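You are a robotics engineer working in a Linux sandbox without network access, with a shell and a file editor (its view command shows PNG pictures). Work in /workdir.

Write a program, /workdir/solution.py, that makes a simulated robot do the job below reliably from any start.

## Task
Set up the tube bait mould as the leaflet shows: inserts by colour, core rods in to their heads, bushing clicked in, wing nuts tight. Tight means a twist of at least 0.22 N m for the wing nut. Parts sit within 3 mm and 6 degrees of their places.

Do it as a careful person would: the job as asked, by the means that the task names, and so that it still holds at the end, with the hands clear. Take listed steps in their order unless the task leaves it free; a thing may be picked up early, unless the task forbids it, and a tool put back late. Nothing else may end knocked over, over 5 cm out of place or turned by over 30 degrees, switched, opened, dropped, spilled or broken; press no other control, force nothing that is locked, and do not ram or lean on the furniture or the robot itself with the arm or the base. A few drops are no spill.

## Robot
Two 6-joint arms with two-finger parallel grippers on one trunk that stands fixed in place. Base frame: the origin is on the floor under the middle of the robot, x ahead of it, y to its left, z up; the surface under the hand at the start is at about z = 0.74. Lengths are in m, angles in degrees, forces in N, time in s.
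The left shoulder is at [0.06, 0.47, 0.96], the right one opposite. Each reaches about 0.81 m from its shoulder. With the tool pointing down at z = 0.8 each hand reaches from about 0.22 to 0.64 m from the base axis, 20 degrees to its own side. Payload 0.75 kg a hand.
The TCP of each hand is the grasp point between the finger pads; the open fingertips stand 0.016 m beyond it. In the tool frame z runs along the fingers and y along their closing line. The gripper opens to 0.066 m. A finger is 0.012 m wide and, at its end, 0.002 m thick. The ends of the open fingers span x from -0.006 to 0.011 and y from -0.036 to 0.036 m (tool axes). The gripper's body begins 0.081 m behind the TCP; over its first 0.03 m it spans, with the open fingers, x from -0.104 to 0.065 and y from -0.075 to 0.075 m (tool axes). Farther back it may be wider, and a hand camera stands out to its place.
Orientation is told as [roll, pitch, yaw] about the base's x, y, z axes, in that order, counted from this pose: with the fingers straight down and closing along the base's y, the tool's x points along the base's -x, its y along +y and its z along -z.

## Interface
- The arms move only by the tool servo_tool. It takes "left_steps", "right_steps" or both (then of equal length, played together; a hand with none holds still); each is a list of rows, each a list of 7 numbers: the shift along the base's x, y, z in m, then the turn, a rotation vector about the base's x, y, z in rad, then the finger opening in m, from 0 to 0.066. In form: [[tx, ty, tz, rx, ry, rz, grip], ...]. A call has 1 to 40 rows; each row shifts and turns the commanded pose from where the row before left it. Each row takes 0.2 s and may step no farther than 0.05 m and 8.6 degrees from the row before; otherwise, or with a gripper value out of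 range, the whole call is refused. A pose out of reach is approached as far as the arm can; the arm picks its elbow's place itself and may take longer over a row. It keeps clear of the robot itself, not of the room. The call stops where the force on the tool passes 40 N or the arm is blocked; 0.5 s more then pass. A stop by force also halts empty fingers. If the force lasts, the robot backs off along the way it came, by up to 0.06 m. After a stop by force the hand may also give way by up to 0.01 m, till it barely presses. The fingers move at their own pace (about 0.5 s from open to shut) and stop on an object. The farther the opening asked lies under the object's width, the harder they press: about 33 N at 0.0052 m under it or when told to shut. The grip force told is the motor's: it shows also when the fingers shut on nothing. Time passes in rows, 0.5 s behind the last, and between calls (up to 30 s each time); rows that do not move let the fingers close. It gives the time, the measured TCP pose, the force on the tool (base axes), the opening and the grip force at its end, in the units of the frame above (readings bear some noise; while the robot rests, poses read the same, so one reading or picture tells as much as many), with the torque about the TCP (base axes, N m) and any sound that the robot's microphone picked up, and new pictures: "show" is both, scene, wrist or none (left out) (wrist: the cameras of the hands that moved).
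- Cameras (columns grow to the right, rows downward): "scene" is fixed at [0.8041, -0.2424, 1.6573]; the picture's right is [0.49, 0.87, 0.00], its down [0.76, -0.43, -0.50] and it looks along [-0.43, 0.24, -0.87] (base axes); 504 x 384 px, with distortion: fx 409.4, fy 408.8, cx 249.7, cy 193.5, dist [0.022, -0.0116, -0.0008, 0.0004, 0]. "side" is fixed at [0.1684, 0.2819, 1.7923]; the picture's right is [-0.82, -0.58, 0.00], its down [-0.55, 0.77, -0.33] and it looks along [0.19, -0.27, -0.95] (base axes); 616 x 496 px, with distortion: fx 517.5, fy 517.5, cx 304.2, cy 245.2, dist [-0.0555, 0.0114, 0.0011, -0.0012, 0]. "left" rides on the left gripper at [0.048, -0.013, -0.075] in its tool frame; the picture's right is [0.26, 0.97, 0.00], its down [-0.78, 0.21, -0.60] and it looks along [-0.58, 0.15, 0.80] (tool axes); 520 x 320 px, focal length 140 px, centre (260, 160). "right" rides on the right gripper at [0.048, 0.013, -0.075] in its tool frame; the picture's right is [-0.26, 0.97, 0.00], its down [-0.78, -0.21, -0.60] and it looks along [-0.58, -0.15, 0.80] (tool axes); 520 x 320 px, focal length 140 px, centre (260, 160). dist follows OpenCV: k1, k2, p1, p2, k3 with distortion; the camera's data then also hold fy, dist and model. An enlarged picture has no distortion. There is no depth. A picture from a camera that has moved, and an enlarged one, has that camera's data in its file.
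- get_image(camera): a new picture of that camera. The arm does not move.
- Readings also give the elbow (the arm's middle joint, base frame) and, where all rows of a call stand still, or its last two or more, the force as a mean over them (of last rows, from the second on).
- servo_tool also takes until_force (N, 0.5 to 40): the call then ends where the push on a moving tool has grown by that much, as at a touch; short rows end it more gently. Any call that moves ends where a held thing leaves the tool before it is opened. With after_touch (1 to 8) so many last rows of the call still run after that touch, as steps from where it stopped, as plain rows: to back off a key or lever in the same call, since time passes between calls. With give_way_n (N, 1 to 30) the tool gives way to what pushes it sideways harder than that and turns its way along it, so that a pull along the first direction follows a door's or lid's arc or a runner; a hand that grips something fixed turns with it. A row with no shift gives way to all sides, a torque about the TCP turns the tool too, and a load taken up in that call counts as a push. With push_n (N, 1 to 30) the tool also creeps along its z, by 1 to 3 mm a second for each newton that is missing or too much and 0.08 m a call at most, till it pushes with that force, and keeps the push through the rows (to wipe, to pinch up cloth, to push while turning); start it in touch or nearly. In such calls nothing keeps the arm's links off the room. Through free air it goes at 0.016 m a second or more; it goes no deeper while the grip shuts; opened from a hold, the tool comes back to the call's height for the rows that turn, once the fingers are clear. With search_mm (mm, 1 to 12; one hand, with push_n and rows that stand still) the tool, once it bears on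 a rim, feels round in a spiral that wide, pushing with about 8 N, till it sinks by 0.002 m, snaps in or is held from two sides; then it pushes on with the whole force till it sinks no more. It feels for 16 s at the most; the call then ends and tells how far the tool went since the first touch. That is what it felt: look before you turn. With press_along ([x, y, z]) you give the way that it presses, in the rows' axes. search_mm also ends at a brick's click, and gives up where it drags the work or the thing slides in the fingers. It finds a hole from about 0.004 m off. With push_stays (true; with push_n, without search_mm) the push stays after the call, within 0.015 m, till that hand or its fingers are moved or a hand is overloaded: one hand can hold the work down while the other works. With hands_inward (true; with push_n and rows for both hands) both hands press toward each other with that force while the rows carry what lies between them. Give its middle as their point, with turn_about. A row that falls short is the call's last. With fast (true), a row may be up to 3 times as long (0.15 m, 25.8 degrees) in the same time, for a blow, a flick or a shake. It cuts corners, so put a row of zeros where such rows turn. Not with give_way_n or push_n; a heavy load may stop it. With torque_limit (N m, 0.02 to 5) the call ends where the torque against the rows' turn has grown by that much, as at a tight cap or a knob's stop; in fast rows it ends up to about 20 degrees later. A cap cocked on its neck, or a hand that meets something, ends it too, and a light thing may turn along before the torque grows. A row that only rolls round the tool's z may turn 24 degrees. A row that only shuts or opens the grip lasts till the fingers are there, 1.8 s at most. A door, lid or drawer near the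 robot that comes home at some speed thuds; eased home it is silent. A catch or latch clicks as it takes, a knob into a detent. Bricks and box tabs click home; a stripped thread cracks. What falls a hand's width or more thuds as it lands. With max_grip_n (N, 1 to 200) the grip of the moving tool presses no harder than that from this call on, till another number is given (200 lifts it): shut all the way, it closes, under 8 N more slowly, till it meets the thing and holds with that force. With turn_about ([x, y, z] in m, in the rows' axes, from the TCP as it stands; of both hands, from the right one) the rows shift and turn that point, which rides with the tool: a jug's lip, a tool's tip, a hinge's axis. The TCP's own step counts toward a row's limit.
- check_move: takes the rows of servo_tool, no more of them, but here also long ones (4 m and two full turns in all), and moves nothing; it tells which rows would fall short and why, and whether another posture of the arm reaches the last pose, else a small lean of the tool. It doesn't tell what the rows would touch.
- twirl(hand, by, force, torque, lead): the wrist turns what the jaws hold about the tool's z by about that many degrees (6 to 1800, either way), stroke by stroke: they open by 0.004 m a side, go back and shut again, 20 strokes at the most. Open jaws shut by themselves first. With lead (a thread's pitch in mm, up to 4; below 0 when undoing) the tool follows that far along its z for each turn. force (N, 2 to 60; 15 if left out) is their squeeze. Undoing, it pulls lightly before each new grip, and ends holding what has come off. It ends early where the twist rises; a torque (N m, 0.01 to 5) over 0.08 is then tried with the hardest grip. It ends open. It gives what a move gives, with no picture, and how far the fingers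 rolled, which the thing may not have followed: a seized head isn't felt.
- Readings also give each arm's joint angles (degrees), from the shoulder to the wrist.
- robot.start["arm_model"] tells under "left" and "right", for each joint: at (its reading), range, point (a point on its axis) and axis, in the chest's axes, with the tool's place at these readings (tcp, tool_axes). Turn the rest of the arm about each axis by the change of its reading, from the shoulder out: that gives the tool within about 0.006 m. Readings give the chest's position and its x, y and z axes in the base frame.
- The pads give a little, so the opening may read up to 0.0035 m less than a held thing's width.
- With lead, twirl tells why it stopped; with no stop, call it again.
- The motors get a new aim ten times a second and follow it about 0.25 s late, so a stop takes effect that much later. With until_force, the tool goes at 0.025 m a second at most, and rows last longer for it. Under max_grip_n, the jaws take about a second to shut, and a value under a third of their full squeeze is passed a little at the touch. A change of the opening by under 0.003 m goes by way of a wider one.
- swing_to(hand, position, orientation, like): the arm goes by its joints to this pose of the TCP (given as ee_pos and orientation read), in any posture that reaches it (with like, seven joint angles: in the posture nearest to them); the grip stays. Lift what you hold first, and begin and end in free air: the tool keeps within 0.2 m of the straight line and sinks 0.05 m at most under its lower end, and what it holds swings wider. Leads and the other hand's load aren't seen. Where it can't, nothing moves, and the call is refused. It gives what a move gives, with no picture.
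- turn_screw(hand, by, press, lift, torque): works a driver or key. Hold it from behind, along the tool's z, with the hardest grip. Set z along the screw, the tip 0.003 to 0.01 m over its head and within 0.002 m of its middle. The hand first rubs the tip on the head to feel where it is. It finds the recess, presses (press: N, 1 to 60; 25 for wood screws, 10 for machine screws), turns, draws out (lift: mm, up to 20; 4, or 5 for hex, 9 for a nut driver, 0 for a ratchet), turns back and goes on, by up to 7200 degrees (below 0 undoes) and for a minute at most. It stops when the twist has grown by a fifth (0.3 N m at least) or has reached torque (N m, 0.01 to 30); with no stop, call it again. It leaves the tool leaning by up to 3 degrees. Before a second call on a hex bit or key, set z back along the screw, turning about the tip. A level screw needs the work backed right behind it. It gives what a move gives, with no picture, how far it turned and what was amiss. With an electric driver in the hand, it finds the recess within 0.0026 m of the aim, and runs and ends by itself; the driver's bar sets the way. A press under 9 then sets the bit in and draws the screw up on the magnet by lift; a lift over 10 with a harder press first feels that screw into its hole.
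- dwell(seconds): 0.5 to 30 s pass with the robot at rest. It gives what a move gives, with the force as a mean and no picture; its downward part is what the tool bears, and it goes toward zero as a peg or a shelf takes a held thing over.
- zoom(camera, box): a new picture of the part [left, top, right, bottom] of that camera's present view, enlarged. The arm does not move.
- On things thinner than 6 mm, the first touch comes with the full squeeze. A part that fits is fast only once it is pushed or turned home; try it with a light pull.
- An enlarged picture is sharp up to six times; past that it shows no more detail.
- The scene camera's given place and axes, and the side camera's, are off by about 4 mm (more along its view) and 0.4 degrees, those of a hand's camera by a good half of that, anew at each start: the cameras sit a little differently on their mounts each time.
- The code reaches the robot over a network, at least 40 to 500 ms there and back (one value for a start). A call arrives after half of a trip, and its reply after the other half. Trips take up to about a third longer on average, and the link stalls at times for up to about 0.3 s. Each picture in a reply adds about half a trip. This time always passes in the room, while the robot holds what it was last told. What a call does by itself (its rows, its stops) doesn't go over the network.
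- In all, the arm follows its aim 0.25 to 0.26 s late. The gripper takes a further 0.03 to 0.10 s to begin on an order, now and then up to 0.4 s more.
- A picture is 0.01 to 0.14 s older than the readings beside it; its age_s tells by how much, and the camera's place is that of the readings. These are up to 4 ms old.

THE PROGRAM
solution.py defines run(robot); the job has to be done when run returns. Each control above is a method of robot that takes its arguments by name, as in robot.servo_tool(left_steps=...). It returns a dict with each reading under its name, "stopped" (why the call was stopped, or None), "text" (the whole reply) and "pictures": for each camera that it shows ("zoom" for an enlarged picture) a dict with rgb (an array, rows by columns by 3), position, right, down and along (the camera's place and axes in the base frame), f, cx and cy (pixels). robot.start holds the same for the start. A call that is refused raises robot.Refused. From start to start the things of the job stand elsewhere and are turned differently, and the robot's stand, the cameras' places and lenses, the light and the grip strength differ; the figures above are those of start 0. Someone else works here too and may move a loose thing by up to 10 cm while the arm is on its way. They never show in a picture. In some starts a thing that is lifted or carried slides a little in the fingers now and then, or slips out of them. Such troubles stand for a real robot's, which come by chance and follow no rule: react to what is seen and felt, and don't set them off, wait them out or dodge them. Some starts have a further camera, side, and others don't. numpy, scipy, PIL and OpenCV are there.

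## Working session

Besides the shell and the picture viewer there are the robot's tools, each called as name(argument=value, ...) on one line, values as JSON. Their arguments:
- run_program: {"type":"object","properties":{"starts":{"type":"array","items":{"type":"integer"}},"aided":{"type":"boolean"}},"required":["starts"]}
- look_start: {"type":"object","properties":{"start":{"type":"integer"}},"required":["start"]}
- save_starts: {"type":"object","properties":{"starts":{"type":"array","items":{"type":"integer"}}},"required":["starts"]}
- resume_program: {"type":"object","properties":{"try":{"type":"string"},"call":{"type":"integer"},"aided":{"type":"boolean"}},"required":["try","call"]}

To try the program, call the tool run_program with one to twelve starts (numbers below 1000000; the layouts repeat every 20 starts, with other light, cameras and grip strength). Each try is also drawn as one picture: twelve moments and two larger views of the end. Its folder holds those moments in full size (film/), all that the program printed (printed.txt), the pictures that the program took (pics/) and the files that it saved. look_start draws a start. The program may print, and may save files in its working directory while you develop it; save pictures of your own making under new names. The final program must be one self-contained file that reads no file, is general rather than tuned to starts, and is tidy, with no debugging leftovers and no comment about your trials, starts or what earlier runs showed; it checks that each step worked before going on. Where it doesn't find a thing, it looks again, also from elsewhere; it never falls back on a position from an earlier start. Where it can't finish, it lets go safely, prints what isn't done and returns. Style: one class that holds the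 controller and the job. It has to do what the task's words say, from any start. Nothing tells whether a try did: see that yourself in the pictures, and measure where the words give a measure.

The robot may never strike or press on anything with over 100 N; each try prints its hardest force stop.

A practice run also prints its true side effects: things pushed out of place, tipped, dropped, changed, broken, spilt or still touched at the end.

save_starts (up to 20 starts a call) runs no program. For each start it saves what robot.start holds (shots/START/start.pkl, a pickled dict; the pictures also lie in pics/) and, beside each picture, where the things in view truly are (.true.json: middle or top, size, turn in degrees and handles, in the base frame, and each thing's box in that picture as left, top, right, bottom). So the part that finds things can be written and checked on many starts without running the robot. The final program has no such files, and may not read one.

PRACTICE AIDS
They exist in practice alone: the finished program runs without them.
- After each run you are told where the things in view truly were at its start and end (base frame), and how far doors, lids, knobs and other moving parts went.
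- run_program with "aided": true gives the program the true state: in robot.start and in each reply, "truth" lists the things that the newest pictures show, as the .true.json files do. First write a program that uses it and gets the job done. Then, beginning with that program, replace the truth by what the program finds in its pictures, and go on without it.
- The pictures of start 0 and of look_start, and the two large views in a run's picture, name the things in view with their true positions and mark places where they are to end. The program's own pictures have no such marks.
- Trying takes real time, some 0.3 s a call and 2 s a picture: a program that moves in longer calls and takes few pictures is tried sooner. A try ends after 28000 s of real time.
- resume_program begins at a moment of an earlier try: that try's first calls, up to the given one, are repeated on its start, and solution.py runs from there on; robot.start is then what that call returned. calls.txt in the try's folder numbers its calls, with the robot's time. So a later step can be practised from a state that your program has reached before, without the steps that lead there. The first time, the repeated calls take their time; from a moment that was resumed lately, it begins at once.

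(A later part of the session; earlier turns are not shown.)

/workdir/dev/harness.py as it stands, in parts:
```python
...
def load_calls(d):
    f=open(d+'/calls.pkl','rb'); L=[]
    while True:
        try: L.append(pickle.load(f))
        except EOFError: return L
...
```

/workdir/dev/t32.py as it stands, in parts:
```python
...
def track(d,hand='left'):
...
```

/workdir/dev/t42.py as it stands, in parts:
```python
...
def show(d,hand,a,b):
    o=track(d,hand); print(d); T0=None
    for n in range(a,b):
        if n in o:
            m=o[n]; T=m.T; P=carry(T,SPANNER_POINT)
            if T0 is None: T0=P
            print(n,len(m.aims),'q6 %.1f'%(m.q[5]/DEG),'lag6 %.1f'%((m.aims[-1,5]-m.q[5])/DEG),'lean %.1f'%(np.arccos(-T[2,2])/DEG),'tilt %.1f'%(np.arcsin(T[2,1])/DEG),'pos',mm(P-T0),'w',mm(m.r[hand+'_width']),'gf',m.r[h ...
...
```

```bash
cd /workdir; cat src/70_handling.py src/80_job.py
```

```text
    # ------------------------------------------------------------ handling parts

    def pick(self, thing, move):
        arm, kind = move.arm, thing.kind
        self.travel(arm, above(levelled(kind, thing.pose) @ move.hold, 0.035), move.width + FINGER_PLAY)
        found = match(self.look_at(arm, thing, 0.012), kind.shape, thing.pose, doubt(3, 1.5, 1.5, 4), middle_of(thing))
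        if found.score < 0.5 or norm(found.twist[:3]) > 0.01:
            raise RuntimeError(f"the {kind.name} is not where it was")
        thing.pose = levelled(kind, found.pose)
        goal = thing.pose @ move.hold
        self.settle(arm, above(goal, 0.018), 2 * MM, 2)
        if norm(self.settle(arm, goal, 1.1 * MM)) > 4 * MM:
            raise RuntimeError(f"the fingers do not get round the {kind.name}")
        self.set_grip(arm, 0)
        if abs(arm.width + 1.2 * MM - move.width) > 3 * MM:
            raise RuntimeError(f"the fingers missed the {kind.name}")
        miss = (inverse(self.tool(arm)) @ goal)[:3, 3] * (1, 0, 1)
        thing.held, thing.width, thing.tries, thing.local = frame(miss) @ inverse(move.hold), move.width, 0, None
        arm.load, arm.weight = thing, kind.weight
        self.lift(arm)

    def lift(self, arm):
        """Raises the load, gently at first; what is fast to the mould is let go."""
        before = self.tool(arm)
        for height in (0.008, 0.012):
            self.glide(arm, above(before, height), 0.004, free=False)
            if self.tool(arm)[2, 3] > before[2, 3] + 3.5 * MM or not self.near_mould(middle_of(arm.load), 0):
                self.withdraw(arm, 0.03)
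                return self.see_load(arm)
        self.glide(arm, before, free=False)
        raise RuntimeError(f"the {self.release(arm, FINGER_PLAY).kind.name} is stuck")

    def see_load(self, arm):
        """Measures how the part sits in the fingers; it may have slid or swung between them."""
        thing, model = arm.load, arm.load.kind.shape
        shot = self.look_at(arm, thing, 0.012)
        tool = self.tool(arm)
        pinch, axes = carry(tool, (0, 0, 0.012)), np.kron(np.eye(2), tool[:3, :3])
        best = fit([shot], model, thing.pose, doubt(1.5, 1.5, 1.5, 1.5), centre=pinch, coarse=8)
        poses = np.array([twisted(thing.pose, np.r_[0, 0, 0, k * DEG * tool[:3, 1]], pinch) for k in range(-60, 61, 4)])
        steps = np.arange(-12, 13) * MM
        loose = axes @ spread(3 * MM, MM, 3 * MM, 3 * DEG, 8 * DEG, 3 * DEG) @ axes.T
        starts = guesses([shot], model, poses, lattice(steps, [0], steps) @ tool[:3, :3].T, MM, 3, 4 * MM)
        best = unless_beaten(best, [fit([shot], model, pose, loose, centre=pinch, coarse=8) for pose in starts])
        if best.score < 0.35:
            thing.tries += 1
            raise RuntimeError(f"the {thing.kind.name} is not seen in the fingers")
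        thing.pose, thing.held = best.pose, inverse(tool) @ best.pose

    def release(self, arm, play):
        thing = self.unload(arm)
        self.set_grip(arm, thing.width + play)
        return thing

    def lay_down(self, arm, place):
        """Sets the load on the mat, after a look that the spot is still bare."""
        thing = arm.load
        self.travel(arm, shifted(place, 0.03 * Z) @ inverse(thing.held))
        spot = carry(place, thing.kind.shape.middle)
        self.note_ground(self.look(arm, spot[None], 0.7 * CELL), spot)
        if self.bare[np.linalg.norm(GROUND - spot[:2], axis=2) < thing.kind.shape.radius].mean() < 0.8:
            raise RuntimeError("the spot is not free")
        self.see_load(arm)
        if angle(thing.pose[:3, 2], place[:3, 2]) > 15 * DEG:
            raise RuntimeError(f"the {thing.kind.name} has swung in the fingers")
        self.settle(arm, shifted(place, 4 * MM * Z) @ inverse(thing.held), 1.5 * MM, 2)
        self.glide(arm, shifted(place, -2.5 * MM * Z) @ inverse(thing.held), 3 * MM, free=False)
        self.release(arm, FINGER_PLAY)
        self.withdraw(arm)

    def approach(self, arm, pose, point, opening=None):
        """Goes over a pose at the mould and corrects the arm's errors there, or as near by as the mould shows."""
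        shifts = np.vstack([0 * Z, lattice(range(-7, 8), range(-8, 9), [1]) * 0.03])
        poses, width = shifted(pose, shifts), opening or arm.width
        angles = self.joints(arm, poses)
        no_way_there = overloaded(arm, arm.q) & (angles[:, 1] < arm.q[1] - 5 * DEG)
        no_way_back = overloaded(arm, angles) & (angles[:, 1] > max(angles[0, 1], arm.q[1]))
        costs = np.where((self.headroom(arm, poses) < 0) | no_way_there | no_way_back, np.inf, 0)
        costs[0] = 0
        costs += 15 * np.linalg.norm(shifts, axis=1) + strain(arm, angles)
        costs += self.blindness(arm, poses, width) + self.mould_misses * self.random.random(len(costs))
        for k in np.argsort(costs)[:40]:
            costs[k] -= 8 * (1 - (1 - self.landmark_in_sight(arm, poses[k], width)) ** 2)
        best, = cheapest(costs, "no place to see the mould from")
        self.travel(arm, poses[best], opening)
        if not self.see_mould(arm, point):
            self.mould_misses += 1
            raise RuntimeError("the mould is not seen where it was")
        self.mould_misses = 0
        if best:
            self.glide(arm, shifted(pose, shifts[best, 2] * Z))
            self.glide(arm, pose)

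    def seat(self, arm, step, turned):
        """Lines the load up over its seat, sinks it in and takes it along the rest of its course.

        A heavy load comes down from the shoulder's side, since the arm could not draw it back.
        """
        thing, kind = arm.load, step.kind
        thing.tries += 1

        def goal(stop, shift):
            return shifted(self.mould.pose @ step.seat @ stop @ turned, shift) @ inverse(thing.held)

        first, point = kind.course[0], (self.mould.pose @ step.seat)[:3, 3]
        rim = (kind.entry - (step.seat @ first - step.seat)[2, 3]) * Z
        way = Z + 0.4 * bool(kind.weight) * unit((arm.shoulder - point) * (1, 1, 0))
        self.approach(arm, goal(first, rim + 0.025 * way), point)
        for height, tolerance in ((0.008, 1.5 * MM), (0.003, 0.5 * MM)):
            before = thing.held
            self.see_load(arm)
            if norm(difference(thing.held, before)[3:]) > 15 * DEG:
                raise RuntimeError(f"the {kind.name} has swung in the fingers")
            miss = self.settle(arm, goal(first, rim + height * way), tolerance, 2 if kind.weight else 4)
            if norm(miss[:2]) > max(5 * MM, 0.2 * kind.shape.radius):
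                raise RuntimeError(f"the {kind.name} does not get over its seat")
            if height > 0.005 and self.landmark_in_sight(arm, self.tool(arm), arm.width) > 0.5:
                self.see_mould(arm, point)
        self.sink(arm, goal(first, 0 * Z))
        for stop in kind.course[1:]:
            self.glide(arm, goal(stop, 2.5 * MM * kind.inward - MM * Z), 2 * MM, free=False)
        self.release(arm, 4 * MM)
        thing.pose = self.mould.pose @ step.seat @ kind.course[-1] @ turned
        thing.pose[2, 3] = point[2]
        self.withdraw(arm)

    def sink(self, arm, goal):
        """Lowers the tool to a pose with light pushes; while the load is held up, it circles wider and wider."""
        centre, radius, bias = arm.load.pose[:3, 3], 0.0, np.zeros(2)
        for _ in range(20):
            left = self.tool(arm)[2, 3] - goal[2, 3]
            depth = max(left - (2.5 * MM + radius / 2 if radius else 4.5 * MM), -2 * MM)
            phases = np.linspace(0, 4 * np.pi, 25 if radius else 3)
            self.follow(arm, np.array([twisted(goal, np.r_[bias + (r * np.cos(a), r * np.sin(a)), depth, 0, 0,
                                                           8 * r * np.sin(1.5 * a)], centre)
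                                       for a, r in zip(phases, radius * np.sin(phases / 4) ** 0.5)]), free=False)
            *aside, now = (self.tool(arm) - goal)[:3, 3]
            if now < 1.3 * MM:
                return
            if now > left - MM:
                radius, bias = radius + (0.7 * MM if radius else 1.5 * MM), bias - 0.5 * np.array(aside)
            if radius > 4.5 * MM:
                break
        if now > 3 * MM:
            raise RuntimeError(f"the {arm.load.kind.name} does not go in")

    def press_home(self, step):
        """Pushes a part the rest of the way with the fingertips."""
        thing, kind = step.thing, step.kind
        step.presses += 1
        ways = (step.seat @ kind.symmetries[:24])[:, None] @ kind.presses.poses
        costs = self.efforts(self.mould.pose @ ways, kind.presses.widths, self.reliefs(thing), self.hand, True)
        side, turned, way = cheapest(costs + [[[arm.parked]] for arm in self.arms], f"no way to press the {kind.name}")
        arm, proud = self.arms[side], max(0.0, -self.misfit(step)[:3] @ kind.inward)

        def goal(depth):
            return self.mould.pose @ shifted(ways[turned, way], depth * kind.inward)

        self.approach(arm, shifted(goal(-proud - 4 * MM), 0.02 * Z), middle_of(thing), kind.presses.widths[way])
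        self.settle(arm, goal(-proud - 4 * MM), 0.7 * MM)
        thing.sure, self.sounds = False, ""
        for depth in np.arange(3 * MM - proud, (5 + 3 * step.presses) * MM, 3 * MM):
            self.glide(arm, goal(depth), 2 * MM, free=False)
            short = (goal(depth) - self.tool(arm))[:3, 3] @ kind.inward
            if "snap" in self.sounds or short > (2 + 3 * step.presses) * MM:
                break
        self.glide(arm, goal(-proud - 3 * MM), 4 * MM, free=False)
        self.withdraw(arm, 0.025)

    # ------------------------------------------------------------ wing nuts

    def spanner(self, arm, nut, lean):
        """The open fingers astride the nut's hub, leaning away from the shoulder and turned back as far as they go."""
        point = carry(nut.pose, 5 * MM * Z)
        along = unit(unit((point - arm.shoulder) * (1, 1, 0)) * np.tan(lean) - Z)
        across = unit(np.cross(along, nut.pose[:3, 0]))
        axes = np.c_[np.cross(across, along), across, along] @ spins(2)[:, :3, :3]
        poses = frame(point - axes @ SPANNER_POINT, axes)
        rolls = self.joints(arm, poses)[:, 5]
        return poses[np.where(rolls > -SPANNER_ROLL, rolls, np.inf).argmin()]

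    def see_wings(self, arm, step):
        """Finds how far the nut has turned and sunk on its stud."""
        nut, seat = step.thing, self.mould.pose @ step.seat
        prior = frame(np.r_[seat[:2, 3], nut.pose[2, 3] - 0.3 * MM])
        shot = self.look(arm, carry(prior, lattice((-21, 21), (-21, 21), (0, 22)) * MM), 3 * MM, nut)
        fits = [fit([shot], nut.kind.shape, prior @ spin, doubt(0.7, 1, 0.3, 10), coarse=12) for spin in spins(24)[:12]]
        best = max(fits, key=lambda found: found.score)
        if best.score < 0.5:
            nut.sure = False
            raise RuntimeError("the wing nut is not on its stud")
        nut.pose = best.pose

    def roll(self, arm, start, angles, **options):
        """Rolls the tool about its z through the spanner's point. Gives the angle reached and why it stopped."""
        poses = start @ frame(SPANNER_POINT) @ frame(axes=about(2, np.asarray(angles))) @ frame(-SPANNER_POINT)
        stopped = self.drive(arm, self.joints(arm, poses), False, **options)
        return arm.q[5] - self.joints(arm, start)[5], stopped

    def twist(self, arm):
        return -np.array(self.reply[f"{arm.name}_ft_torque"]) @ self.tool(arm)[:3, 2]

    def tighten(self, step):
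        """Spins the nut down with the open fingers as a spanner, stroke by stroke, and then tightens it."""
        nut, leans = step.thing, np.arange(0, 31, 2) * DEG
        costs = [[strain(arm, self.joints(arm, shifted(self.spanner(arm, nut, lean), np.outer((0, 0.04), Z)))
                         * (1, 1, 1, 1, 1, 0)).sum() for lean in leans] for arm in self.arms]
        side, lean = cheapest(costs + (leans / (15 * DEG)) ** 2, "the wing nut is out of reach")
        arm, lean = self.arms[side], leans[lean]
        self.travel(arm, shifted(self.spanner(arm, nut, lean), 0.035 * Z), SPANNER_OPENING)
        for _ in range(24):
            self.see_mould(arm, nut.pose[:3, 3])
            self.see_wings(arm, step)
            start = self.spanner(arm, nut, lean)
            self.swing_over(arm, shifted(start, 0.022 * Z))
            miss = self.settle(arm, start, 0.9 * MM)
            if norm(miss[:2]) > 3 * MM or miss[2] < -4 * MM:
                raise RuntimeError("the fingers do not get round the wing nut")
            low = (inverse(self.mould.pose) @ nut.pose)[2, 3] < NUT_TIGHT + 2 * MM
            stroke = np.arange(SPANNER_ROLL - self.joints(arm, start)[5], 0, -(5 if low else 8) * DEG)[::-1]
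            reached, stopped = self.roll(arm, start, stroke, torque_limit=0.3)
            tight = bool(stopped) and low and self.wrench(arm, start, reached)
            self.roll(arm, self.tool(arm), -np.array([6, 12, 18, 24]) * DEG)
            self.drive(arm, self.joints(arm, blend(self.tool(arm), shifted(self.tool(arm), 0.035 * Z))), False)
            if arm.astray:
                self.renew_aim(arm)
            if tight:
                return
        raise RuntimeError("the wing nut does not come tight")

    def swing_over(self, arm, pose):
        """A short move in free air that may roll the wrist a long way."""
        start, change = arm.q, self.joints(arm, pose) - arm.q
        count = int(abs(change[5]) / (8 * DEG)) + 3
        shares = np.linspace(0, 1, count)[1:, None]
        self.follow(arm, self.tool(arm, start + change * np.c_[np.repeat(shares ** 6, 5, 1), shares]))

    def wrench(self, arm, start, reached):
        """Turns on in small steps until the twist is well over what the leaflet asks. Tells whether it got there."""
        start = frame(self.tool(arm)[:3, 3], start[:3, :3])
        for more in np.arange(1.5, 19, 1.5) * DEG:
            if self.joints(arm, start)[5] + reached + more > JOINT_LIMITS[arm.name][1, 5]:
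                break
            self.roll(arm, start, [reached + more] * 2)
            if self.twist(arm) > TIGHT_TWIST:
                return True
        return False

    # ------------------------------------------------------------ the job

    def misfit(self, step):
        """The twist from a part's seat to where it is, in the mould's frame."""
        local = inverse(self.mould.pose) @ step.thing.pose
        seats = step.seat @ step.kind.fits
        miss = difference(local, seats[(seats[:, :3, :3] * local[:3, :3]).sum((1, 2)).argmax()])
        if len(step.kind.fits) > 2:
            miss[3:] -= step.seat[:3, 2] * (miss[3:] @ step.seat[:3, 2])
        return miss

    def shortfall(self, step):
        """How far a part stands proud of its seat, how far aside, and how much it is turned."""
        miss, inward = self.misfit(step), step.kind.inward
        return -miss[:3] @ inward, norm(np.cross(miss[:3], inward)), norm(miss[3:])

    def advance(self, step):
        """Does the one next thing that the step needs."""
        thing, kind = step.thing, step.kind
        if any(arm.load for arm in self.arms):
            move = self.plan(step)
            if move.place is None:
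                self.seat(move.arm, step, move.turned)
            else:
                self.lay_down(move.arm, move.place)
        elif not thing.sure:
            if not self.examine(thing):
                self.things = [other for other in self.things if other is not thing]
                self.find(step, middle_of(thing))
        else:
            proud, aside, tilt = self.shortfall(step)
            entered = aside < 2.5 * MM and tilt < 8 * DEG and proud < kind.entry + 3 * MM
            unsnapped = kind.name == "bushing" and "snap" not in self.sounds
            if entered and kind.name == "wing nut":
                self.tighten(step)
                self.tick_off(step)
            elif entered and kind.presses and step.presses < 3 and (proud > 1.2 * MM or unsnapped):
                self.press_home(step)
            elif entered and proud < 2.2 * MM and tilt < 4.5 * DEG:
                self.tick_off(step)
            else:
                thing.sure, step.presses, self.sounds = False, 0, ""
                self.pick(thing, self.plan(step))

    def tick_off(self, step):
        """From now on the part counts as a piece of the mould, and the lid as its landmark."""
        step.done, step.thing.local = True, inverse(self.mould.pose) @ step.thing.pose
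        if step.kind.large:
            step.thing.local, self.landmark = step.seat, step.thing
            self.place_mould(self.mould.pose)

    def review(self, steps):
        """Looks over parts that were seated earlier; any that is not plainly in its seat is taken up again."""
        points = np.array([middle_of(step.thing) for step in steps])
        arm = self.nearest_arm(points.mean(0))
        poses, sights, costs = self.viewpoints(arm, points.mean(0), (0.16, 0.2))
        costs += 10 * np.linalg.norm(sights - (0.2, 0, -1), axis=1)
        costs -= 20 * self.outlook(arm, poses, points, arm.width).mean(1)
        self.approach(arm, poses[cheapest(costs, "no place to look from")], points.mean(0))
        for step in steps:
            thing, shot = step.thing, self.look_at(arm, step.thing, 0.01)
            found = fit([shot], step.kind.shape, thing.pose, doubt(1.5, 0.7, 1.5, 1.5), coarse=8)
            if found.score < 0.5 or norm(found.twist[:3]) > MM:
                thing.sure, thing.local, step.done = False, None, False

    def recover(self):
        """Frees the hands after a mishap, and seeks the mould anew if it keeps being missed."""
        for arm in [arm for arm in self.arms if not arm.parked]:
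            if arm.load and arm.width < arm.load.width - 5 * MM:
                self.lose(arm)
            if not arm.load and arm.grip == 0:
                self.set_grip(arm, arm.width + 6 * MM)
            if self.headroom(arm)[0] < 0:
                (self.lift if arm.load else self.withdraw)(arm)
        if self.mould_misses >= 3 and not any(arm.weight for arm in self.arms):
            self.mould_misses = 0
            self.get_bearings()

    def get_bearings(self):
        self.find_mould()
        for arm in self.arms:
            if not arm.load and not self.calibrate(arm):
                raise RuntimeError(f"the {arm.name} arm does not get its bearings on the mould")

    def insist(self, action, is_done=None, patience=12):
        """Repeats an action until its aim is reached (or it runs through), recovering from what goes wrong."""
        self.mishaps, troubled = 0, False
        for _ in range(3 * patience):
            try:
                if troubled:
                    self.recover()
                    troubled = False
                action()
                if is_done is None or is_done():
                    return
            except (RuntimeError, self.robot.Refused) as trouble:
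                print(f"Trying again: {trouble}.")
                self.mishaps, troubled = self.mishaps + 1, not troubled
                if self.mishaps >= patience:
                    break
        raise LookupError("too much went wrong")

    def complete(self, steps):
        for step in steps:
            if not step.done:
                self.insist(lambda: self.advance(step), lambda: step.done)

    def stand_down(self):
        """Lays down what is still in a hand, on a free spot or else right below, and takes both hands clear."""
        for step in self.steps:
            for arm in self.arms:
                if step.thing and arm.load is step.thing and self.mishaps < 2:
                    step.thing.tries = 2
                    self.advance(step)
                elif step.thing and arm.load is step.thing:
                    tool, relief = self.tool(arm), self.relief(0, arm.load)
                    gap = self.gaps(tool[None], arm.width, [relief], self.hand_and_load(arm)).item()
                    self.glide(arm, shifted(tool, -max(gap, 0) * Z), 4 * MM, free=False)
                    self.release(arm, FINGER_PLAY)
                    self.withdraw(arm)
        for arm in self.arms:
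            self.park(arm)

    def set_up(self):
        self.insist(self.get_bearings, patience=4)
        self.insist(self.take_stock, patience=4)
        stages = {"core rod": ("guide pin", "insert", "core rod"), "washer": ("core rod",), "wing nut": ()}
        for last, visible in stages.items():
            steps = self.steps[:max(k for k, step in enumerate(self.steps) if step.kind.name == last) + 1]
            self.complete(steps)
            if visible:
                self.insist(lambda: self.review([step for step in steps if step.kind.name in visible]))
                self.complete(steps)

    def run(self):
        for task in (self.set_up, lambda: self.insist(self.stand_down, patience=5)):
            try:
                task()
            except LookupError as trouble:
                print(f"Giving up: {trouble}.")
        missing = [step.kind.name for step in self.steps if not step.done]
        print(f"Not done: {', '.join(missing)}." if missing else "The mould is set up.")


def run(robot):
    MouldSetter(robot).run()
```

```bash
cd /workdir; cat dev/exp.py; cat dev/t42.py; cat dev/off.py
```

```text
"""Runs the program with logging, overlays and checkpoints."""
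from harness import *
import core
def instrument(J,R):
    p=R.p; truth={}; os.makedirs('o',exist_ok=True)
    def pic(tag,shots,model,pose):
        try: Image.fromarray(np.hstack([overlay(s,[(model,pose)],crop=200,dot=12) for s in shots])).save(f'o/{R.n:04d}_{tag}.jpg',quality=88)
        except Exception as e: p('pic failed',e)
    def wrap(name,after=None,before=None):
        f=getattr(J,name)
        def g(*a,**k):
            b=before(*a,**k) if before else None
            r=f(*a,**k)
            if after: after(r,b,*a,**k)
            return r
        setattr(J,name,g)
    shots=[]; last={}
    def looked(r,b,*a,**k): shots.append(r); del shots[:-4]; last['look']=r
    wrap('look',looked); mine=[]
    def looked_at(r,b,*a,**k): mine.append(r); del mine[:-2]
    wrap('look_at',looked_at)
    for nm in('match','agree','fit'):
        def mk(nm,f):
            def g(*a,**k):
                r=f(*a,**k); last[nm]=r; last.setdefault(nm+'s',[]).append(r); del last[nm+'s'][:-40]; return r
            return g
        setattr(core,nm,mk(nm,getattr(core,nm)))
    def short(k): return k.name.split()[-1]
    def desc(T): return f'cam {np.arcsin(-T[2,0])/DEG:.0f} yaw {heading(-T[:3,0])/DEG:.0f} tilt {np.arcsin(T[2,1])/DEG:.0f}'
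    def ex0(t): last['agrees']=[]; return t.pose.copy(),t.score
    def ex(r,b,t):
        A=last['agrees']; best=min(A,key=lambda f:abs(f.score-t.score))
        p('examine',short(t.kind),r,f'{b[1]:.2f}>{A[0].score:.2f}>{t.score:.2f} n{len(A)}',mm(middle_of(t)),'moved',mm(middle_of(t)-carry(b[0],t.kind.shape.middle)),'z',t.pose[:3,2].round(2),'tint',np.round(t.tint,2))
        pic('ex_'+short(t.kind),mine,t.kind.shape,t.pose if r else best.pose)
    wrap('examine',ex,ex0)
    def sm(r,b,arm,c):
        f=last['match']
        if r is None or r.surprise>2.5*MM or f.score<.6: p('   mould',arm.name,None if r is None else mm(r.surprise),f'{f.score:.2f}',f.count,mm(J.mould.pose[:3,3]),round(heading(J.mould.pose[:3,0])/DEG,2))
        if r is None: Image.fromarray(overlay(last['look'],[(J.landmark.kind.shape,J.mould.pose)],k=1,dot=8)).save(f'o/{R.n:04d}_mould.jpg')
    wrap('see_mould',sm)
    wrap('calibrate',lambda r,b,arm:p('calibrated',arm.name,r,(J.errors[arm.slot][:6]/DEG).round(1),mm(J.mould.pose[:3,3])))
    def sl0(arm): last['fits']=[]; return arm.load.held.copy()
    def sl(r,b,arm):
        p('   load',[round(f.score,2) for f in last['fits']],tw(difference(arm.load.held,b)),'w',mm(arm.width)); pic('load_'+short(arm.load.kind),mine[-1:],arm.load.kind.shape,arm.load.pose)
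    wrap('see_load',sl,sl0)
    def pk0(t,m): p('PICK',short(t.kind),m.arm.name,mm(middle_of(t)),desc(t.pose@m.hold))
    wrap('pick',None,pk0)
    def st(r,b,arm,pose,tol,tries=3):
        if last.get('match') is not last.get('shown') and not arm.load and last['match'].count<400: last['shown']=f=last['match']; p('   match',f'{f.score:.2f}',tw(f.twist))
        if norm(r)>tol*1.5: p('   settle left',mm(difference(pose,J.tool(arm))[:3]),'calls',R.n-b)
    wrap('settle',st,lambda *a:R.n)
    wrap('lay_down',None,lambda arm,place:p('LAY',arm.name,mm(place[:3,3]),desc(place@inverse(arm.load.held))))
    wrap('seat',None,lambda arm,s,t:p('SEAT',arm.name,desc(J.mould.pose@s.seat@t@inverse(arm.load.held))))
    sink=J.sink
    def sink2(arm,goal):
        f=J.follow; o=[mm(J.tool(arm)[:3,3]-goal[:3,3]).tolist()]
        def f2(a,poses,free=True): f(a,poses,free); o.append((len(poses),*mm(J.tool(arm)[:3,3]-goal[:3,3]).tolist()))
        J.follow=f2
        try: sink(arm,goal)
        finally: J.follow=f; p('   sink',*o)
    J.sink=sink2
    wrap('press_home',lambda r,b,s:p('   pressed',J.sounds),lambda s:p('PRESS',short(s.kind)))
    wrap('misfit',lambda r,b,s:p('   misfit',tw(r)))
    def sw(r,b,arm,s): p('   wings',round(heading(s.thing.pose[:3,0])/DEG%180),mm(carry(inverse(J.mould.pose),s.thing.pose[:3,3])),round(max(f.score for f in last['fits'][-12:]),2)); pic('wings',shots[-1:],s.kind.shape,s.thing.pose)
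    wrap('see_wings',sw)
    wrap('roll',lambda r,b,arm,start,angles,**k:p('   roll',round(angles[-1]/DEG),round(r[0]/DEG),'q6',round(arm.q[5]/DEG),'tq',round(J.twist(arm),2),(r[1] or'')[:40]) if angles[-1]>0 else None)
    wrap('approach',lambda r,b,arm,pose,*a,**k:p('   approach count',last['match'].count,'calls',R.n-b) if R.n-b>2 or last['match'].count<80 else None,lambda *a,**k:R.n)
    wrap('recover',None,lambda:p('RECOVER'))
    wrap('overlook',lambda r,b,c,f,s:p('overlook',r[0].name,r[1].sum(),'of',len(c),'cpu',round(time.process_time())))
    wrap('review',lambda r,b,S:p('REVIEW',[int(s.done) for s in S],[round(f.score,2) for f in last['fits'][-len(S):]],[float(mm(norm(f.twist[:3]))) for f in last['fits'][-len(S):]]))
    def save():
        for k in J.kinds.values(): k.shape.templates.clear()
        for a in J.arms: a.view.maps={}
        pickle.dump({k:v for k,v in vars(J).items() if k!='robot' and not callable(v)},open(f'ck_{R.n}.pkl','wb')); p('CHECKPOINT',R.last['clock'],'cpu',round(time.process_time()),time.strftime('%H:%M:%S'))
    wrap('take_stock',lambda r,b:(p('mat',mm(J.mat).tolist()),save()))
    wrap('advance',lambda r,b,s:(p('DONE',J.steps.index(s) if 0 else [x is s for x in J.steps].index(True),short(s.kind)),save()) if s.done else None)
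    core.print=lambda *a:(p('PRINT',*a),print(*a))
def restore(J,f):
    d=pickle.load(open(f,'rb')); K=J.kinds
    for k in('kinds','fingers','hand','rough_hand'): d.pop(k)
    fresh=J.steps; vars(J).update(d)
    for t in J.things+J.steps: t.kind=K[t.kind.name]
    for s,n in zip(J.steps,fresh):
        for k,v in vars(n).items(): vars(s).setdefault(k,v)
def run(robot):
    cfg=json.load(open('/workdir/dev/cfg.json')); n0=0; ck=None
    if robot.start['clock']>0: ck=cfg[str(start_number())]; n0=int(ck.rsplit('_',1)[1][:-4])
    R=Proxy(robot,n0)
    if ck:
        R.start=pickle.load(open(os.path.dirname(ck)+'/start.pkl','rb'))
    pickle.dump(R.start,open('start.pkl','wb'))
    J=MouldSetter(R)
    if ck: restore(J,ck); J.take(robot.start)
    instrument(J,R)
    if ck:
        for nm in('get_bearings','take_stock'):
            def mk(nm,f): setattr(J,nm,lambda:setattr(J,nm,f))
            mk(nm,getattr(J,nm))
    skip=cfg.get('skip',{}).get(str(start_number()),[]); complete,review=J.complete,J.review
    def complete2(steps):
        for s in steps:
            if s.kind.name in skip: continue
            try: complete([s])
            except LookupError as e:
                R.p('GAVE UP STEP',repr(e),traceback.format_exc() if type(e) is not LookupError else '')
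                if not cfg.get('go_on'): raise
                J.insist(J.stand_down,patience=4); s.done=True
    def review2(steps):
        steps=[s for s in steps if s.done and s.thing.local is not None]
        if steps: review(steps)
    J.complete,J.review=complete2,review2
    try: J.run()
    except BaseException: R.p(traceback.format_exc()); raise
    R.p('END',R.last['clock'],'cpu',round(time.process_time()),time.strftime('%H:%M:%S'))
from t32 import *
def show(d,hand,a,b):
    o=track(d,hand); print(d); T0=None
    for n in range(a,b):
        if n in o:
            m=o[n]; T=m.T; P=carry(T,SPANNER_POINT)
            if T0 is None: T0=P
            print(n,len(m.aims),'q6 %.1f'%(m.q[5]/DEG),'lag6 %.1f'%((m.aims[-1,5]-m.q[5])/DEG),'lean %.1f'%(np.arccos(-T[2,2])/DEG),'tilt %.1f'%(np.arcsin(T[2,1])/DEG),'pos',mm(P-T0),'w',mm(m.r[hand+'_width']),'gf',m.r[hand+'_grasp_force'],'tq %.2f'%(-np.array(m.r[hand+'_ft_torque'])@T[:3,2]),'F',m.r[hand+'_force'])
show('033_start129','right',1109,1125); show('033_start129','right',1226,1235); show('033_start131','right',1052,1059)
"""Offline access to a run: state at the nearest checkpoint and shots at any call."""
from harness import *
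import exp
class Run:
    def __init__(s,d):
        s.d=d if d.startswith('/') else '/workdir/runs/'+d; s.L=load_calls(s.d); s.cks=sorted(int(f.rsplit('_',1)[1][:-4]) for f in glob.glob(s.d+'/ck_*.pkl'))
        s.pics=sorted(glob.glob(s.d+'/pics/*zoom.png'),key=lambda f:int(os.path.basename(f).split('_')[0])); s.z=[n for n,c in enumerate(s.L) if c[0]=='zoom']
        s.J=MouldSetter(Record(start=s.L[0][2]))
    def state(s,n):
        k=[c for c in s.cks if c<=n] or s.cks[:1]; exp.restore(s.J,f'{s.d}/ck_{k[-1]}.pkl'); return s.J
    def shot(s,n,subject=None):
        J=s.J; c=s.L[n]; assert c[0]=='zoom',c[0]; m=n
        while 'left_ee_pos' not in s.L[m][2]: m-=1
        J.take(s.L[m][2]); arm=J.arms[HANDS.index(c[1]['camera'])]; arm.fix=frame()
        sh=make_shot(dict(c[2]['pictures']['zoom'],rgb=np.array(Image.open(s.pics[s.z.index(n)]).convert('RGB'))))
        arm.q=solve(arm,sh.pose@inverse(arm.camera)); s.arm=arm
        return J.aim_shot(arm,sh,subject)
```

```bash
cd /workdir/runs/034_start147; grep -v "stopped: None | stops so far" log.txt | tail -120 | cut -c1-220
```

```text
[844]    load [0.71, 0.71, 0.68, 0.71] [-0.3  0.9 -0. ]mm [-0.22 -0.43  0.03]deg w 15.9
[844] SEAT left cam 20 yaw -30 tilt -0
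[847]    load [0.73, 0.73, 0.74, 0.67] [-0.1  0.   0.2]mm [ 0.19 -0.27 -0.15]deg w 15.9
[850]    load [0.75, 0.74, 0.74, 0.72] [ 0.  -0.   0.1]mm [ 0.23  0.2  -0.06]deg w 15.9
[854]    settle left [-0.5 -0.6  0.9] calls 4
[855]    sink [0.5, 0.6, 2.1] (3, 0.7, -0.5, -0.9)
[865] examine nut True 0.75>0.69>0.69 n3 [435.4 -32.4 812.7] moved [-0.1 -0.4 -0.6] z [0. 0. 1.] tint [0.41 0.48]
[865]    misfit [-0.2 -0.4 -0.5]mm [-0.18  0.08  0.  ]deg
[869]    wings 105 [ -0.3 -85.6  24.7] 0.71
[873]    match 0.84 [0.1 0.7 0.3]mm [-0.01 -0.1   0.06]deg
[874]    roll 221 220 q6 160 tq 0.05 
[878]    wings 107 [ -0.2 -85.1  24.5] 0.77
[882]    match 0.84 [-0.2  0.2  0.3]mm [ 0.08 -0.1   0.02]deg
[882]    settle left [0.9 0.1 1.1] calls 3
[883]    roll 223 222 q6 160 tq 0.08 
[887]    wings 108 [ -0.3 -85.1  23.9] 0.76
[891]    match 0.85 [ 0.1 -0.   0.3]mm [ 0.06 -0.08  0.02]deg
[891]    settle left [-1.6 -0.  -1.2] calls 3
[892]    roll 224 223 q6 159 tq 0.08 
[896]    wings 108 [ -0.3 -85.   23.4] 0.75
[899]    match 0.85 [-0.1  0.2  0.2]mm [ 0.05 -0.1   0.  ]deg
[900]    roll 223 223 q6 160 tq 0.04 
[904]    wings 110 [ -0.3 -85.1  22.8] 0.75
[907]    match 0.85 [-0.1  0.2  0.1]mm [ 0.04 -0.09  0.01]deg
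[907]    settle left [0.2 0.  1.7] calls 2
[908]    roll 226 225 q6 159 tq 0.01 
[912]    wings 110 [ -0.3 -85.1  22.2] 0.77
[916]    match 0.85 [0.2 0.2 0.2]mm [ 0.07 -0.1  -0.  ]deg
[916]    settle left [ 1.4 -0.6 -0.8] calls 3
[917]    roll 225 225 q6 160 tq 0.01 
[921]    wings 110 [ -0.2 -85.1  21.5] 0.75
[925]    match 0.85 [-0.   0.1  0.3]mm [ 0.07 -0.08 -0.01]deg
[926]    roll 225 225 q6 160 tq 0.09 
[930]    wings 110 [ -0.2 -85.2  20.9] 0.76
[932]    match 0.85 [-0.1  0.3  0.1]mm [ 0.06 -0.1  -0.  ]deg
[933]    roll 225 225 q6 159 tq 0.06 
[937]    wings 110 [ -0.3 -85.   20.2] 0.73
[940]    match 0.84 [ 0.1 -0.1  0.3]mm [ 0.05 -0.08  0.03]deg
[941]    roll 225 225 q6 159 tq 0.0 
[945]    wings 110 [ -0.3 -85.1  19.5] 0.76
[949]    match 0.85 [-0.1  0.2  0.2]mm [ 0.05 -0.08  0.01]deg
[949]    settle left [1.5 0.2 2.9] calls 3
[951]    roll 226 225 q6 160 tq 0.0 
[955]    wings 109 [ -0.2 -85.2  18.9] 0.76
[959]    match 0.86 [-0.1  0.2  0.2]mm [ 0.05 -0.07 -0.01]deg
[959]    settle left [1.4 2.5 2.2] calls 3
[961]    roll 225 224 q6 159 tq 0.0 
[965]    wings 110 [ -0.2 -85.1  18.4] 0.76
[969]    match 0.84 [-0.1  0.   0.4]mm [ 0.07 -0.05 -0.01]deg
[969]    settle left [-0.5  0.6  1.4] calls 3
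[970]     servo_tool stopped: stopped in row 38 (right hand): the torque grew by the amount asked; the commanded pose is now the measured one | stopped in row 38 (right hand): the torque grew by the amount asked; the com
[970]    roll 225 165 q6 99 tq 0.13 stopped in row 38 (right hand): the torq
[971]    roll 166 166 q6 101 tq 0.07 
[972]    roll 168 167 q6 102 tq 0.11 
[973]    roll 169 168 q6 103 tq 0.25 
[974]    roll 171 169 q6 104 tq 0.33 
[975]    roll 172 170 q6 104 tq 0.46 
[976]     servo_tool stopped: stopped in row 4 (right hand): the held thing left the tool; the commanded pose is now the measured one | stopped in row 4 (right hand): the held thing left the tool; the commanded pose is n
[978] DONE 16 nut
[978] CHECKPOINT 1945.1 cpu 236 05:38:51
[978]    misfit [-72.9 249.1 -43.7]mm [-0.08 -0.3   0.  ]deg
[978] PICK nut left [359.4 387.1 769.5] cam 0 yaw 0 tilt -0
[982]    match 0.71 [-0.1  0.4  0.5]mm [0.38 0.62 0.01]deg
[989]    load [0.73, 0.74, 0.74, 0.73] [ 0.   1.  -0.4]mm [-0.95  0.29 -0.12]deg w 15.6
[989] SEAT left cam 0 yaw 0 tilt -1
[991]    mould left 20.1 0.81 144 [438.8  53.1 777.5] -6.32
[992]    load [0.78, 0.78, 0.78, 0.78] [ 0.2 -0.  -0.3]mm [-0.13  0.43  0.06]deg w 15.6
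[995]    load [0.73, 0.73, 0.76, 0.73] [ 0.2  0.  -0.3]mm [-0.1   0.18  0.06]deg w 15.6
[999]    settle left [0.9 0.  0.6] calls 4
[1000]    sink [-0.9, -0.0, 2.4] (3, -0.9, -0.0, 0.4)
[1010] examine nut True 0.74>0.76>0.76 n2 [448.8 137.4 812.8] moved [ 0.5 -0.5 -0.4] z [ 0. -0.  1.] tint [0.41 0.47]
[1010]    misfit [ 0.5 -0.3 -0.4]mm [0.16 0.11 0.  ]deg
[1013]    wings 126 [ 0.5 84.6 24.7] 0.77
[1017]    match 0.87 [-0.1  0.2  0.1]mm [-0.02 -0.   -0.03]deg
[1017]    settle left [-1.8  0.8 -1.3] calls 3
[1018]    roll 148 147 q6 159 tq 0.04 
[1022]    wings 25 [ 0.6 84.5 24.5] 0.78
[1025]    match 0.85 [0.2 0.2 0.2]mm [ 0.02  0.03 -0.03]deg
[1025]    settle left [0.2 0.4 1.5] calls 2
[1026]    roll 227 226 q6 159 tq 0.01 
[1030]    wings 24 [ 0.6 84.6 23.9] 0.76
[1032]    match 0.85 [0.3 0.1 0.3]mm [ 0.03  0.04 -0.02]deg
[1033]    roll 227 226 q6 159 tq 0.04 
[1037]    wings 24 [ 0.7 84.4 23.3] 0.75
[1040]    match 0.85 [0.  0.3 0.1]mm [0.02 0.04 0.  ]deg
[1041]    roll 227 226 q6 159 tq -0.01 
[1045]    wings 25 [ 0.7 84.4 22.6] 0.77
[1049]    match 0.84 [0.1 0.1 0.3]mm [ 0.01  0.06 -0.  ]deg
[1050]    roll 227 226 q6 159 tq -0.02 
[1054]    wings 25 [ 0.5 84.5 22.4] 0.78
[1056]    match 0.85 [0.  0.  0.3]mm [ 0.01  0.05 -0.01]deg
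[1056]    settle left [-0.3 -0.5  1.3] calls 1
[1057]    roll 227 226 q6 159 tq 0.05 
[1061]    wings 25 [ 0.7 84.5 21.6] 0.77
[1065]    match 0.85 [-0.   0.   0.3]mm [0.01 0.03 0.01]deg
[1066]    roll 228 227 q6 159 tq 0.02 
[1070]    wings 25 [ 0.7 84.4 21. ] 0.79
[1072]    match 0.84 [-0.   0.1  0.3]mm [ 0.01  0.03 -0.03]deg
[1073]    roll 228 227 q6 159 tq 0.01 
[1077]    wings 24 [ 0.7 84.5 20.3] 0.77
[1080]    match 0.84 [ 0.2 -0.2  0.3]mm [ 0.01  0.04 -0.  ]deg
[1081]    roll 227 226 q6 159 tq 0.02 
[1085]    wings 24 [ 0.7 84.5 19.7] 0.78
[1088]    match 0.84 [-0.  -0.   0.2]mm [ 0.01  0.03 -0.02]deg
[1090]    roll 227 226 q6 160 tq 0.04 
[1094]    wings 25 [ 0.8 84.6 19.2] 0.75
[1096]    match 0.84 [-0.3  0.   0.5]mm [-0.01  0.06  0.02]deg
[1098]    roll 227 226 q6 159 tq 0.04 
[1102]    wings 24 [ 0.8 84.6 18.4] 0.78
[1105]    match 0.84 [ 0. -0.  0.]mm [ 0.04  0.03 -0.01]deg
[1106]     servo_tool stopped: stopped in row 40 (left hand): the torque grew by the amount asked; the commanded pose is now the measured one | stopped in row 40 (left hand): the torque grew by the amount asked; the comm
[1106]    roll 226 193 q6 127 tq 0.06 stopped in row 40 (left hand): the torqu
[1107]    roll 194 193 q6 127 tq 0.05 
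[1108]    roll 196 194 q6 127 tq 0.21 
[1109]    roll 197 195 q6 128 tq 0.42 
[1110]     servo_tool stopped: stopped in row 4 (left hand): the held thing left the tool; the commanded pose is now the measured one | stopped in row 4 (left hand): the held thing left the tool; the commanded pose is no
[1112] DONE 17 nut
[1112] CHECKPOINT 2279.7 cpu 259 05:51:09
[1114] PRINT The mould is set up.
[1114] END 2288.8 cpu 259 05:51:19
```

```bash
cd /workdir/dev; cat t32.py; sed -i '$d' t42.py; cat > t45.py <<'E'
from t42 import *
show('034_start147','right',944,979)
o=track('034_start147','right')
L=load_calls('/workdir/runs/034_start147')
for n in range(969,980): print(n,L[n][0],L[n][2].get('text','')[:600].replace('\n',' / ') if n in(970,975,976,977,978) else '')
E
python t45.py; tail -30 /workdir/runs/034_start147/calls.txt | head -3; sed -n '965,982p' /workdir/runs/034_start147/calls.txt | cut -c1-200
```

```text
from harness import *
import sys
def track(d,hand='left'):
    L=load_calls('/workdir/runs/'+d); arm=make_arm(L[0][2],hand); cmd=None; out={}; prev=None
    for n,c in enumerate(L):
        r=c[2]
        if c[0]=='zoom': continue
        if c[0]=='swing_to' and c[1]['hand']==hand:
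            cmd=frame(c[1]['position'],Rotation.from_euler('xyz',c[1]['orientation'],degrees=True).as_matrix()@TOOL_DOWN)
        rows=c[1].get(hand+'_steps'); A=[]
        if rows and cmd is not None:
            for row in rows: cmd=twisted(cmd,np.array(row[:6])); A.append(solve(arm,cmd))
        q=solve(arm,read_tool(r,hand))
        if A: out[n]=Record(q0=prev,q=q,aims=np.array(A),r=r,T=read_tool(r,hand),arm=arm,stopped=r['stopped'])
        if r.get('stopped') and rows: cmd=read_tool(r,hand)
        prev=q
    return out
if __name__=='__main__':
    o=track('031_start116')
    for n in (856,): print((o[n].q0/DEG).round(1)); print((o[n].aims[:7]/DEG).round(1)); print((o[n].q/DEG).round(1))
    # all shoulder lifts: lag against wrist radius, loaded (width 27) or not
    import glob
    rows=[]
    for d in sorted(glob.glob('/workdir/runs/031*'))+sorted(glob.glob('/workdir/runs/030*')):
        for hand in HANDS:
            for n,m in track(os.path.basename(d),hand).items():
                if m.stopped or len(m.aims)<2: continue
                w=m.r[hand+'_width']; lid=hand=='left' and abs(w-.0273)<.0006 and m.r['left_grasp_force']>10
                if m.aims[-1,1]<m.aims[-2,1] and m.aims[-1,1]-m.q[1]<-1.2*DEG:
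                    P=forward(m.arm,m.q)[1]; rows.append((lid,norm(P[5,:2]-P[0,:2]),norm(m.T[:2,3]-P[0,:2]),(m.aims[-1,1]-m.q[1])/DEG,(m.q[1]-m.q0[1])/DEG))
    R=np.array(rows); U=R[(R[:,0]==0)&(R[:,4]<-.3)]
    for a in np.arange(.2,.6,.04):
        k=(U[:,1]>=a)&(U[:,1]<a+.04)
        if k.any(): print('free rw %.2f n %d lag %.2f min %.2f'%(a,k.sum(),np.median(U[k,3]),U[k,3].min()))
    print(R[(R[:,0]==1)&(R[:,4]<-.1)][:,1:].round(2))
034_start147
946 27 q6 -65.6 lag6 -0.1 lean 6.1 tilt -6.0 pos [0. 0. 0.] w 22.7 gf 0.0 tq -0.03 F [1.0, 0.8, 2.6]
947 6 q6 -65.9 lag6 0.1 lean 4.9 tilt -4.9 pos [ -3.4  -4.7 -31.8] w 22.7 gf 0.1 tq -0.06 F [-1.5, -2.3, 3.2]
948 1 q6 -65.7 lag6 0.2 lean 4.7 tilt -4.7 pos [ -4.1  -2.6 -30. ] w 22.7 gf 0.1 tq 0.03 F [-6.8, -7.9, -1.0]
949 1 q6 -65.8 lag6 0.2 lean 4.9 tilt -4.8 pos [ -4.1  -2.6 -31.1] w 22.7 gf 0.1 tq 0.01 F [8.8, 11.1, -2.7]
950 40 q6 129.5 lag6 0.5 lean 5.1 tilt 4.6 pos [ -1.2  -4.8 -29.7] w 22.8 gf 0.9 tq 0.06 F [2.2, 1.4, -3.4]
951 6 q6 159.5 lag6 0.6 lean 5.3 tilt 3.1 pos [ -2.1  -4.5 -29.2] w 22.8 gf 0.5 tq -0.00 F [2.9, 1.7, -4.2]
952 4 q6 135.5 lag6 -0.1 lean 5.4 tilt 4.6 pos [ -2.6  -4.  -28.6] w 22.7 gf 0.0 tq -0.02 F [-1.1, -1.5, -0.9]
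953 5 q6 135.3 lag6 0.1 lean 4.9 tilt 4.1 pos [-4.  -4.1  2.5] w 22.7 gf 0.1 tq -0.01 F [0.5, 1.0, -4.5]
956 27 q6 -64.8 lag6 -0.1 lean 5.5 tilt -5.5 pos [-0.5 -0.7 -5.9] w 22.7 gf 0.2 tq -0.07 F [-1.2, -1.6, 1.7]
957 5 q6 -64.9 lag6 -0.0 lean 4.9 tilt -4.8 pos [ -3.9  -2.3 -29.9] w 22.7 gf 0.1 tq 0.07 F [0.7, 2.4, 3.1]
958 1 q6 -64.8 lag6 0.1 lean 4.8 tilt -4.8 pos [ -4.3  -5.1 -32.3] w 22.8 gf 0.7 tq -0.01 F [8.1, 11.9, -2.7]
959 1 q6 -64.8 lag6 0.1 lean 4.8 tilt -4.7 pos [ -4.   -5.  -31.1] w 22.2 gf 0.0 tq 0.01 F [-7.6, -8.7, -0.9]
960 40 q6 134.3 lag6 0.8 lean 5.0 tilt 4.1 pos [ -1.6  -4.8 -29.8] w 23.0 gf 0.4 tq 0.03 F [3.0, 3.0, -4.1]
961 5 q6 159.2 lag6 0.9 lean 4.9 tilt 2.6 pos [ -2.4  -4.7 -29.4] w 23.0 gf 0.5 tq -0.00 F [-1.5, -3.3, -2.7]
962 4 q6 135.1 lag6 -0.0 lean 5.1 tilt 4.0 pos [ -2.3  -3.4 -27.1] w 22.2 gf 0.2 tq 0.01 F [-1.8, -2.8, -0.3]
963 5 q6 134.9 lag6 0.4 lean 4.7 tilt 3.6 pos [-0.5 -4.3  6.2] w 22.2 gf 0.1 tq -0.04 F [0.7, -0.5, -4.9]
966 27 q6 -65.2 lag6 -0.0 lean 5.0 tilt -4.9 pos [-1.7 -2.3 -7.8] w 22.2 gf 0.1 tq -0.02 F [-3.8, -3.4, 0.0]
967 5 q6 -65.3 lag6 0.1 lean 5.2 tilt -5.1 pos [ -2.3  -2.9 -26.5] w 22.2 gf 0.0 tq -0.01 F [1.4, 2.0, 2.3]
968 1 q6 -65.3 lag6 0.3 lean 5.2 tilt -5.1 pos [ -2.3  -3.1 -27.7] w 22.2 gf 0.1 tq -0.01 F [1.4, 2.0, 2.0]
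969 1 q6 -65.0 lag6 0.1 lean 5.2 tilt -5.1 pos [ -2.1  -3.  -30.6] w 22.2 gf 0.1 tq 0.01 F [-4.4, -5.3, 1.1]
970 40 q6 99.4 lag6 30.6 lean 5.7 tilt 5.6 pos [ -3.8  -2.2 -29.2] w 22.2 gf 6.0 tq 0.14 F [2.0, 3.4, 0.5]
971 2 q6 101.0 lag6 -0.3 lean 5.3 tilt 5.3 pos [ -1.7  -3.8 -29.3] w 24.0 gf 4.0 tq 0.07 F [1.9, 2.3, 2.6]
972 2 q6 102.2 lag6 0.0 lean 5.3 tilt 5.3 pos [ -2.1  -3.8 -29.3] w 23.9 gf 4.6 tq 0.12 F [12.8, 15.5, -2.5]
973 2 q6 102.7 lag6 0.9 lean 5.5 tilt 5.5 pos [ -2.1  -3.5 -29.4] w 24.0 gf 5.0 tq 0.26 F [12.5, 14.4, -2.3]
974 2 q6 104.2 lag6 0.9 lean 5.0 tilt 5.0 pos [ -4.4  -4.1 -28.9] w 24.0 gf 8.8 tq 0.33 F [-1.4, -1.2, -7.6]
975 2 q6 104.5 lag6 2.1 lean 5.0 tilt 5.0 pos [ -4.3  -4.  -28.9] w 24.0 gf 8.6 tq 0.46 F [-8.0, -10.2, 0.8]
976 5 q6 97.5 lag6 -16.6 lean 4.6 tilt 4.6 pos [ -5.2  -4.2 -29.9] w 22.4 gf 0.1 tq 0.03 F [-1.6, -1.4, 0.0]
977 5 q6 97.5 lag6 0.0 lean 4.1 tilt 4.1 pos [-6.8 -3.5  0.6] w 22.4 gf 0.2 tq 0.00 F [-0.2, -0.5, -4.7]
969 servo_tool 
970 servo_tool clock: 1933.1 / left_ee_pos: [0.2982, 0.4703, 1.0013] / left_orientation: [0.0, -0.5, 1.9] / left_force: [0.3, -0.1, 1.5] / left_ft_torque: [-0.01, -0.01, 0.03] / left_width: 0.0207 / left_grasp_force: 0.0 / left_joint angles: [0.0, -22.2, 0.0, 123.5, -0.1, 78.1, 1.9] / left_elbow: [0.0018, 0.4704, 1.2593] / right_ee_pos: [0.4347, -0.037, 0.8124] / right_orientation: [5.6, -0.8, -49.1] / right_force: [2.0, 3.4, 0.5] / right_ft_torque: [-0.18, 0.15, 0.13] / right_width: 0.0222 / right_grasp_force: 6.0 / right_joint angles: [49.7, 50.3, 0.0, 58.0, -1.8, 66.3, 99.3] / right_elbow: [0.2331, -0.2687, 1.1051] / right joints allow a 
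971 servo_tool 
972 servo_tool 
973 servo_tool 
974 servo_tool 
975 servo_tool clock: 1940.4 / left_ee_pos: [0.2982, 0.4703, 1.0013] / left_orientation: [0.0, -0.5, 1.9] / left_force: [0.1, -0.3, 0.1] / left_ft_torque: [-0.05, -0.03, 0.0] / left_width: 0.0207 / left_grasp_force: 0.1 / left_joint angles: [0.0, -22.2, 0.0, 123.5, -0.1, 78.1, 1.8] / left_elbow: [0.0018, 0.4704, 1.2593] / right_ee_pos: [0.4343, -0.0388, 0.8127] / right_orientation: [5.0, -0.1, -54.5] / right_force: [-8.0, -10.2, 0.8] / right_ft_torque: [-0.09, -0.05, 0.45] / right_width: 0.024 / right_grasp_force: 8.6 / right_joint angles: [49.5, 50.4, 0.0, 57.7, -1.3, 67.0, 104.4] / right_elbow: [0.2364, -0.2661, 1.1037] / right joints allo
976 servo_tool clock: 1942.1 / left_ee_pos: [0.2982, 0.4703, 1.0013] / left_orientation: [0.0, -0.5, 1.9] / left_force: [-0.3, -0.1, 0.2] / left_ft_torque: [0.03, -0.01, 0.0] / left_width: 0.0207 / left_grasp_force: 0.0 / left_joint angles: [0.0, -22.2, 0.0, 123.5, -0.1, 78.1, 1.8] / left_elbow: [0.0018, 0.4704, 1.2593] / right_ee_pos: [0.4336, -0.0389, 0.8117] / right_orientation: [4.6, -0.4, -47.7] / right_force: [-1.6, -1.4, 0.0] / right_ft_torque: [0.08, -0.16, 0.03] / right_width: 0.0224 / right_grasp_force: 0.1 / right_joint angles: [49.4, 50.6, 0.0, 57.6, -1.0, 67.3, 97.4] / right_elbow: [0.2333, -0.2654, 1.1052] / right joints allow 
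977 servo_tool clock: 1944.0 / left_ee_pos: [0.2982, 0.4703, 1.0013] / left_orientation: [0.0, -0.5, 1.9] / left_force: [-0.4, 0.1, -0.2] / left_ft_torque: [0.02, 0.02, -0.02] / left_width: 0.0207 / left_grasp_force: 0.1 / left_joint angles: [0.0, -22.2, 0.0, 123.5, -0.1, 78.1, 1.8] / left_elbow: [0.0018, 0.4704, 1.2593] / right_ee_pos: [0.4321, -0.0381, 0.8422] / right_orientation: [4.1, -0.6, -47.6] / right_force: [-0.2, -0.5, -4.7] / right_ft_torque: [0.18, -0.12, 0.01] / right_width: 0.0224 / right_grasp_force: 0.2 / right_joint angles: [49.6, 48.7, 0.0, 55.1, -1.1, 72.2, 97.5] / right_elbow: [0.2322, -0.2691, 1.1142] / right joints allo
978 swing_to clock: 1945.1 / left_ee_pos: [0.2982, 0.4703, 1.0013] / left_orientation: [0.0, -0.5, 1.9] / left_force: [0.6, -1.3, 0.1] / left_ft_torque: [0.01, 0.01, 0.02] / left_width: 0.0207 / left_grasp_force: 0.1 / left_joint angles: [0.0, -22.2, 0.0, 123.5, -0.1, 78.1, 1.8] / left_elbow: [0.0018, 0.4704, 1.2593] / right_ee_pos: [0.4314, -0.0391, 0.836] / right_orientation: [4.3, -0.5, -47.6] / right_force: [6.6, 8.8, -0.5] / right_ft_torque: [-0.17, 0.09, 0.01] / right_width: 0.0224 / right_grasp_force: 0.1 / right_joint angles: [49.6, 48.7, 0.0, 56.4, -1.1, 70.7, 97.5] / right_elbow: [0.2329, -0.2656, 1.1113] / chest position: [0.0, 
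979 servo_tool 
1085 2198.3 s zoom
1086 2205.8 s servo_tool
1087 2207.7 s servo_tool
965 1912.4 s zoom
966 1919.8 s servo_tool
967 1921.6 s servo_tool
968 1922.7 s servo_tool
969 1923.8 s servo_tool
970 1933.1 s servo_tool
971 1934.9 s servo_tool
972 1936.2 s servo_tool
973 1937.4 s servo_tool
974 1939.2 s servo_tool
975 1940.4 s servo_tool
976 1942.1 s servo_tool
977 1944.0 s servo_tool
978 1945.1 s swing_to
979 1951.7 s servo_tool
980 1954.8 s servo_tool
981 1955.1 s zoom
982 1956.8 s servo_tool
```

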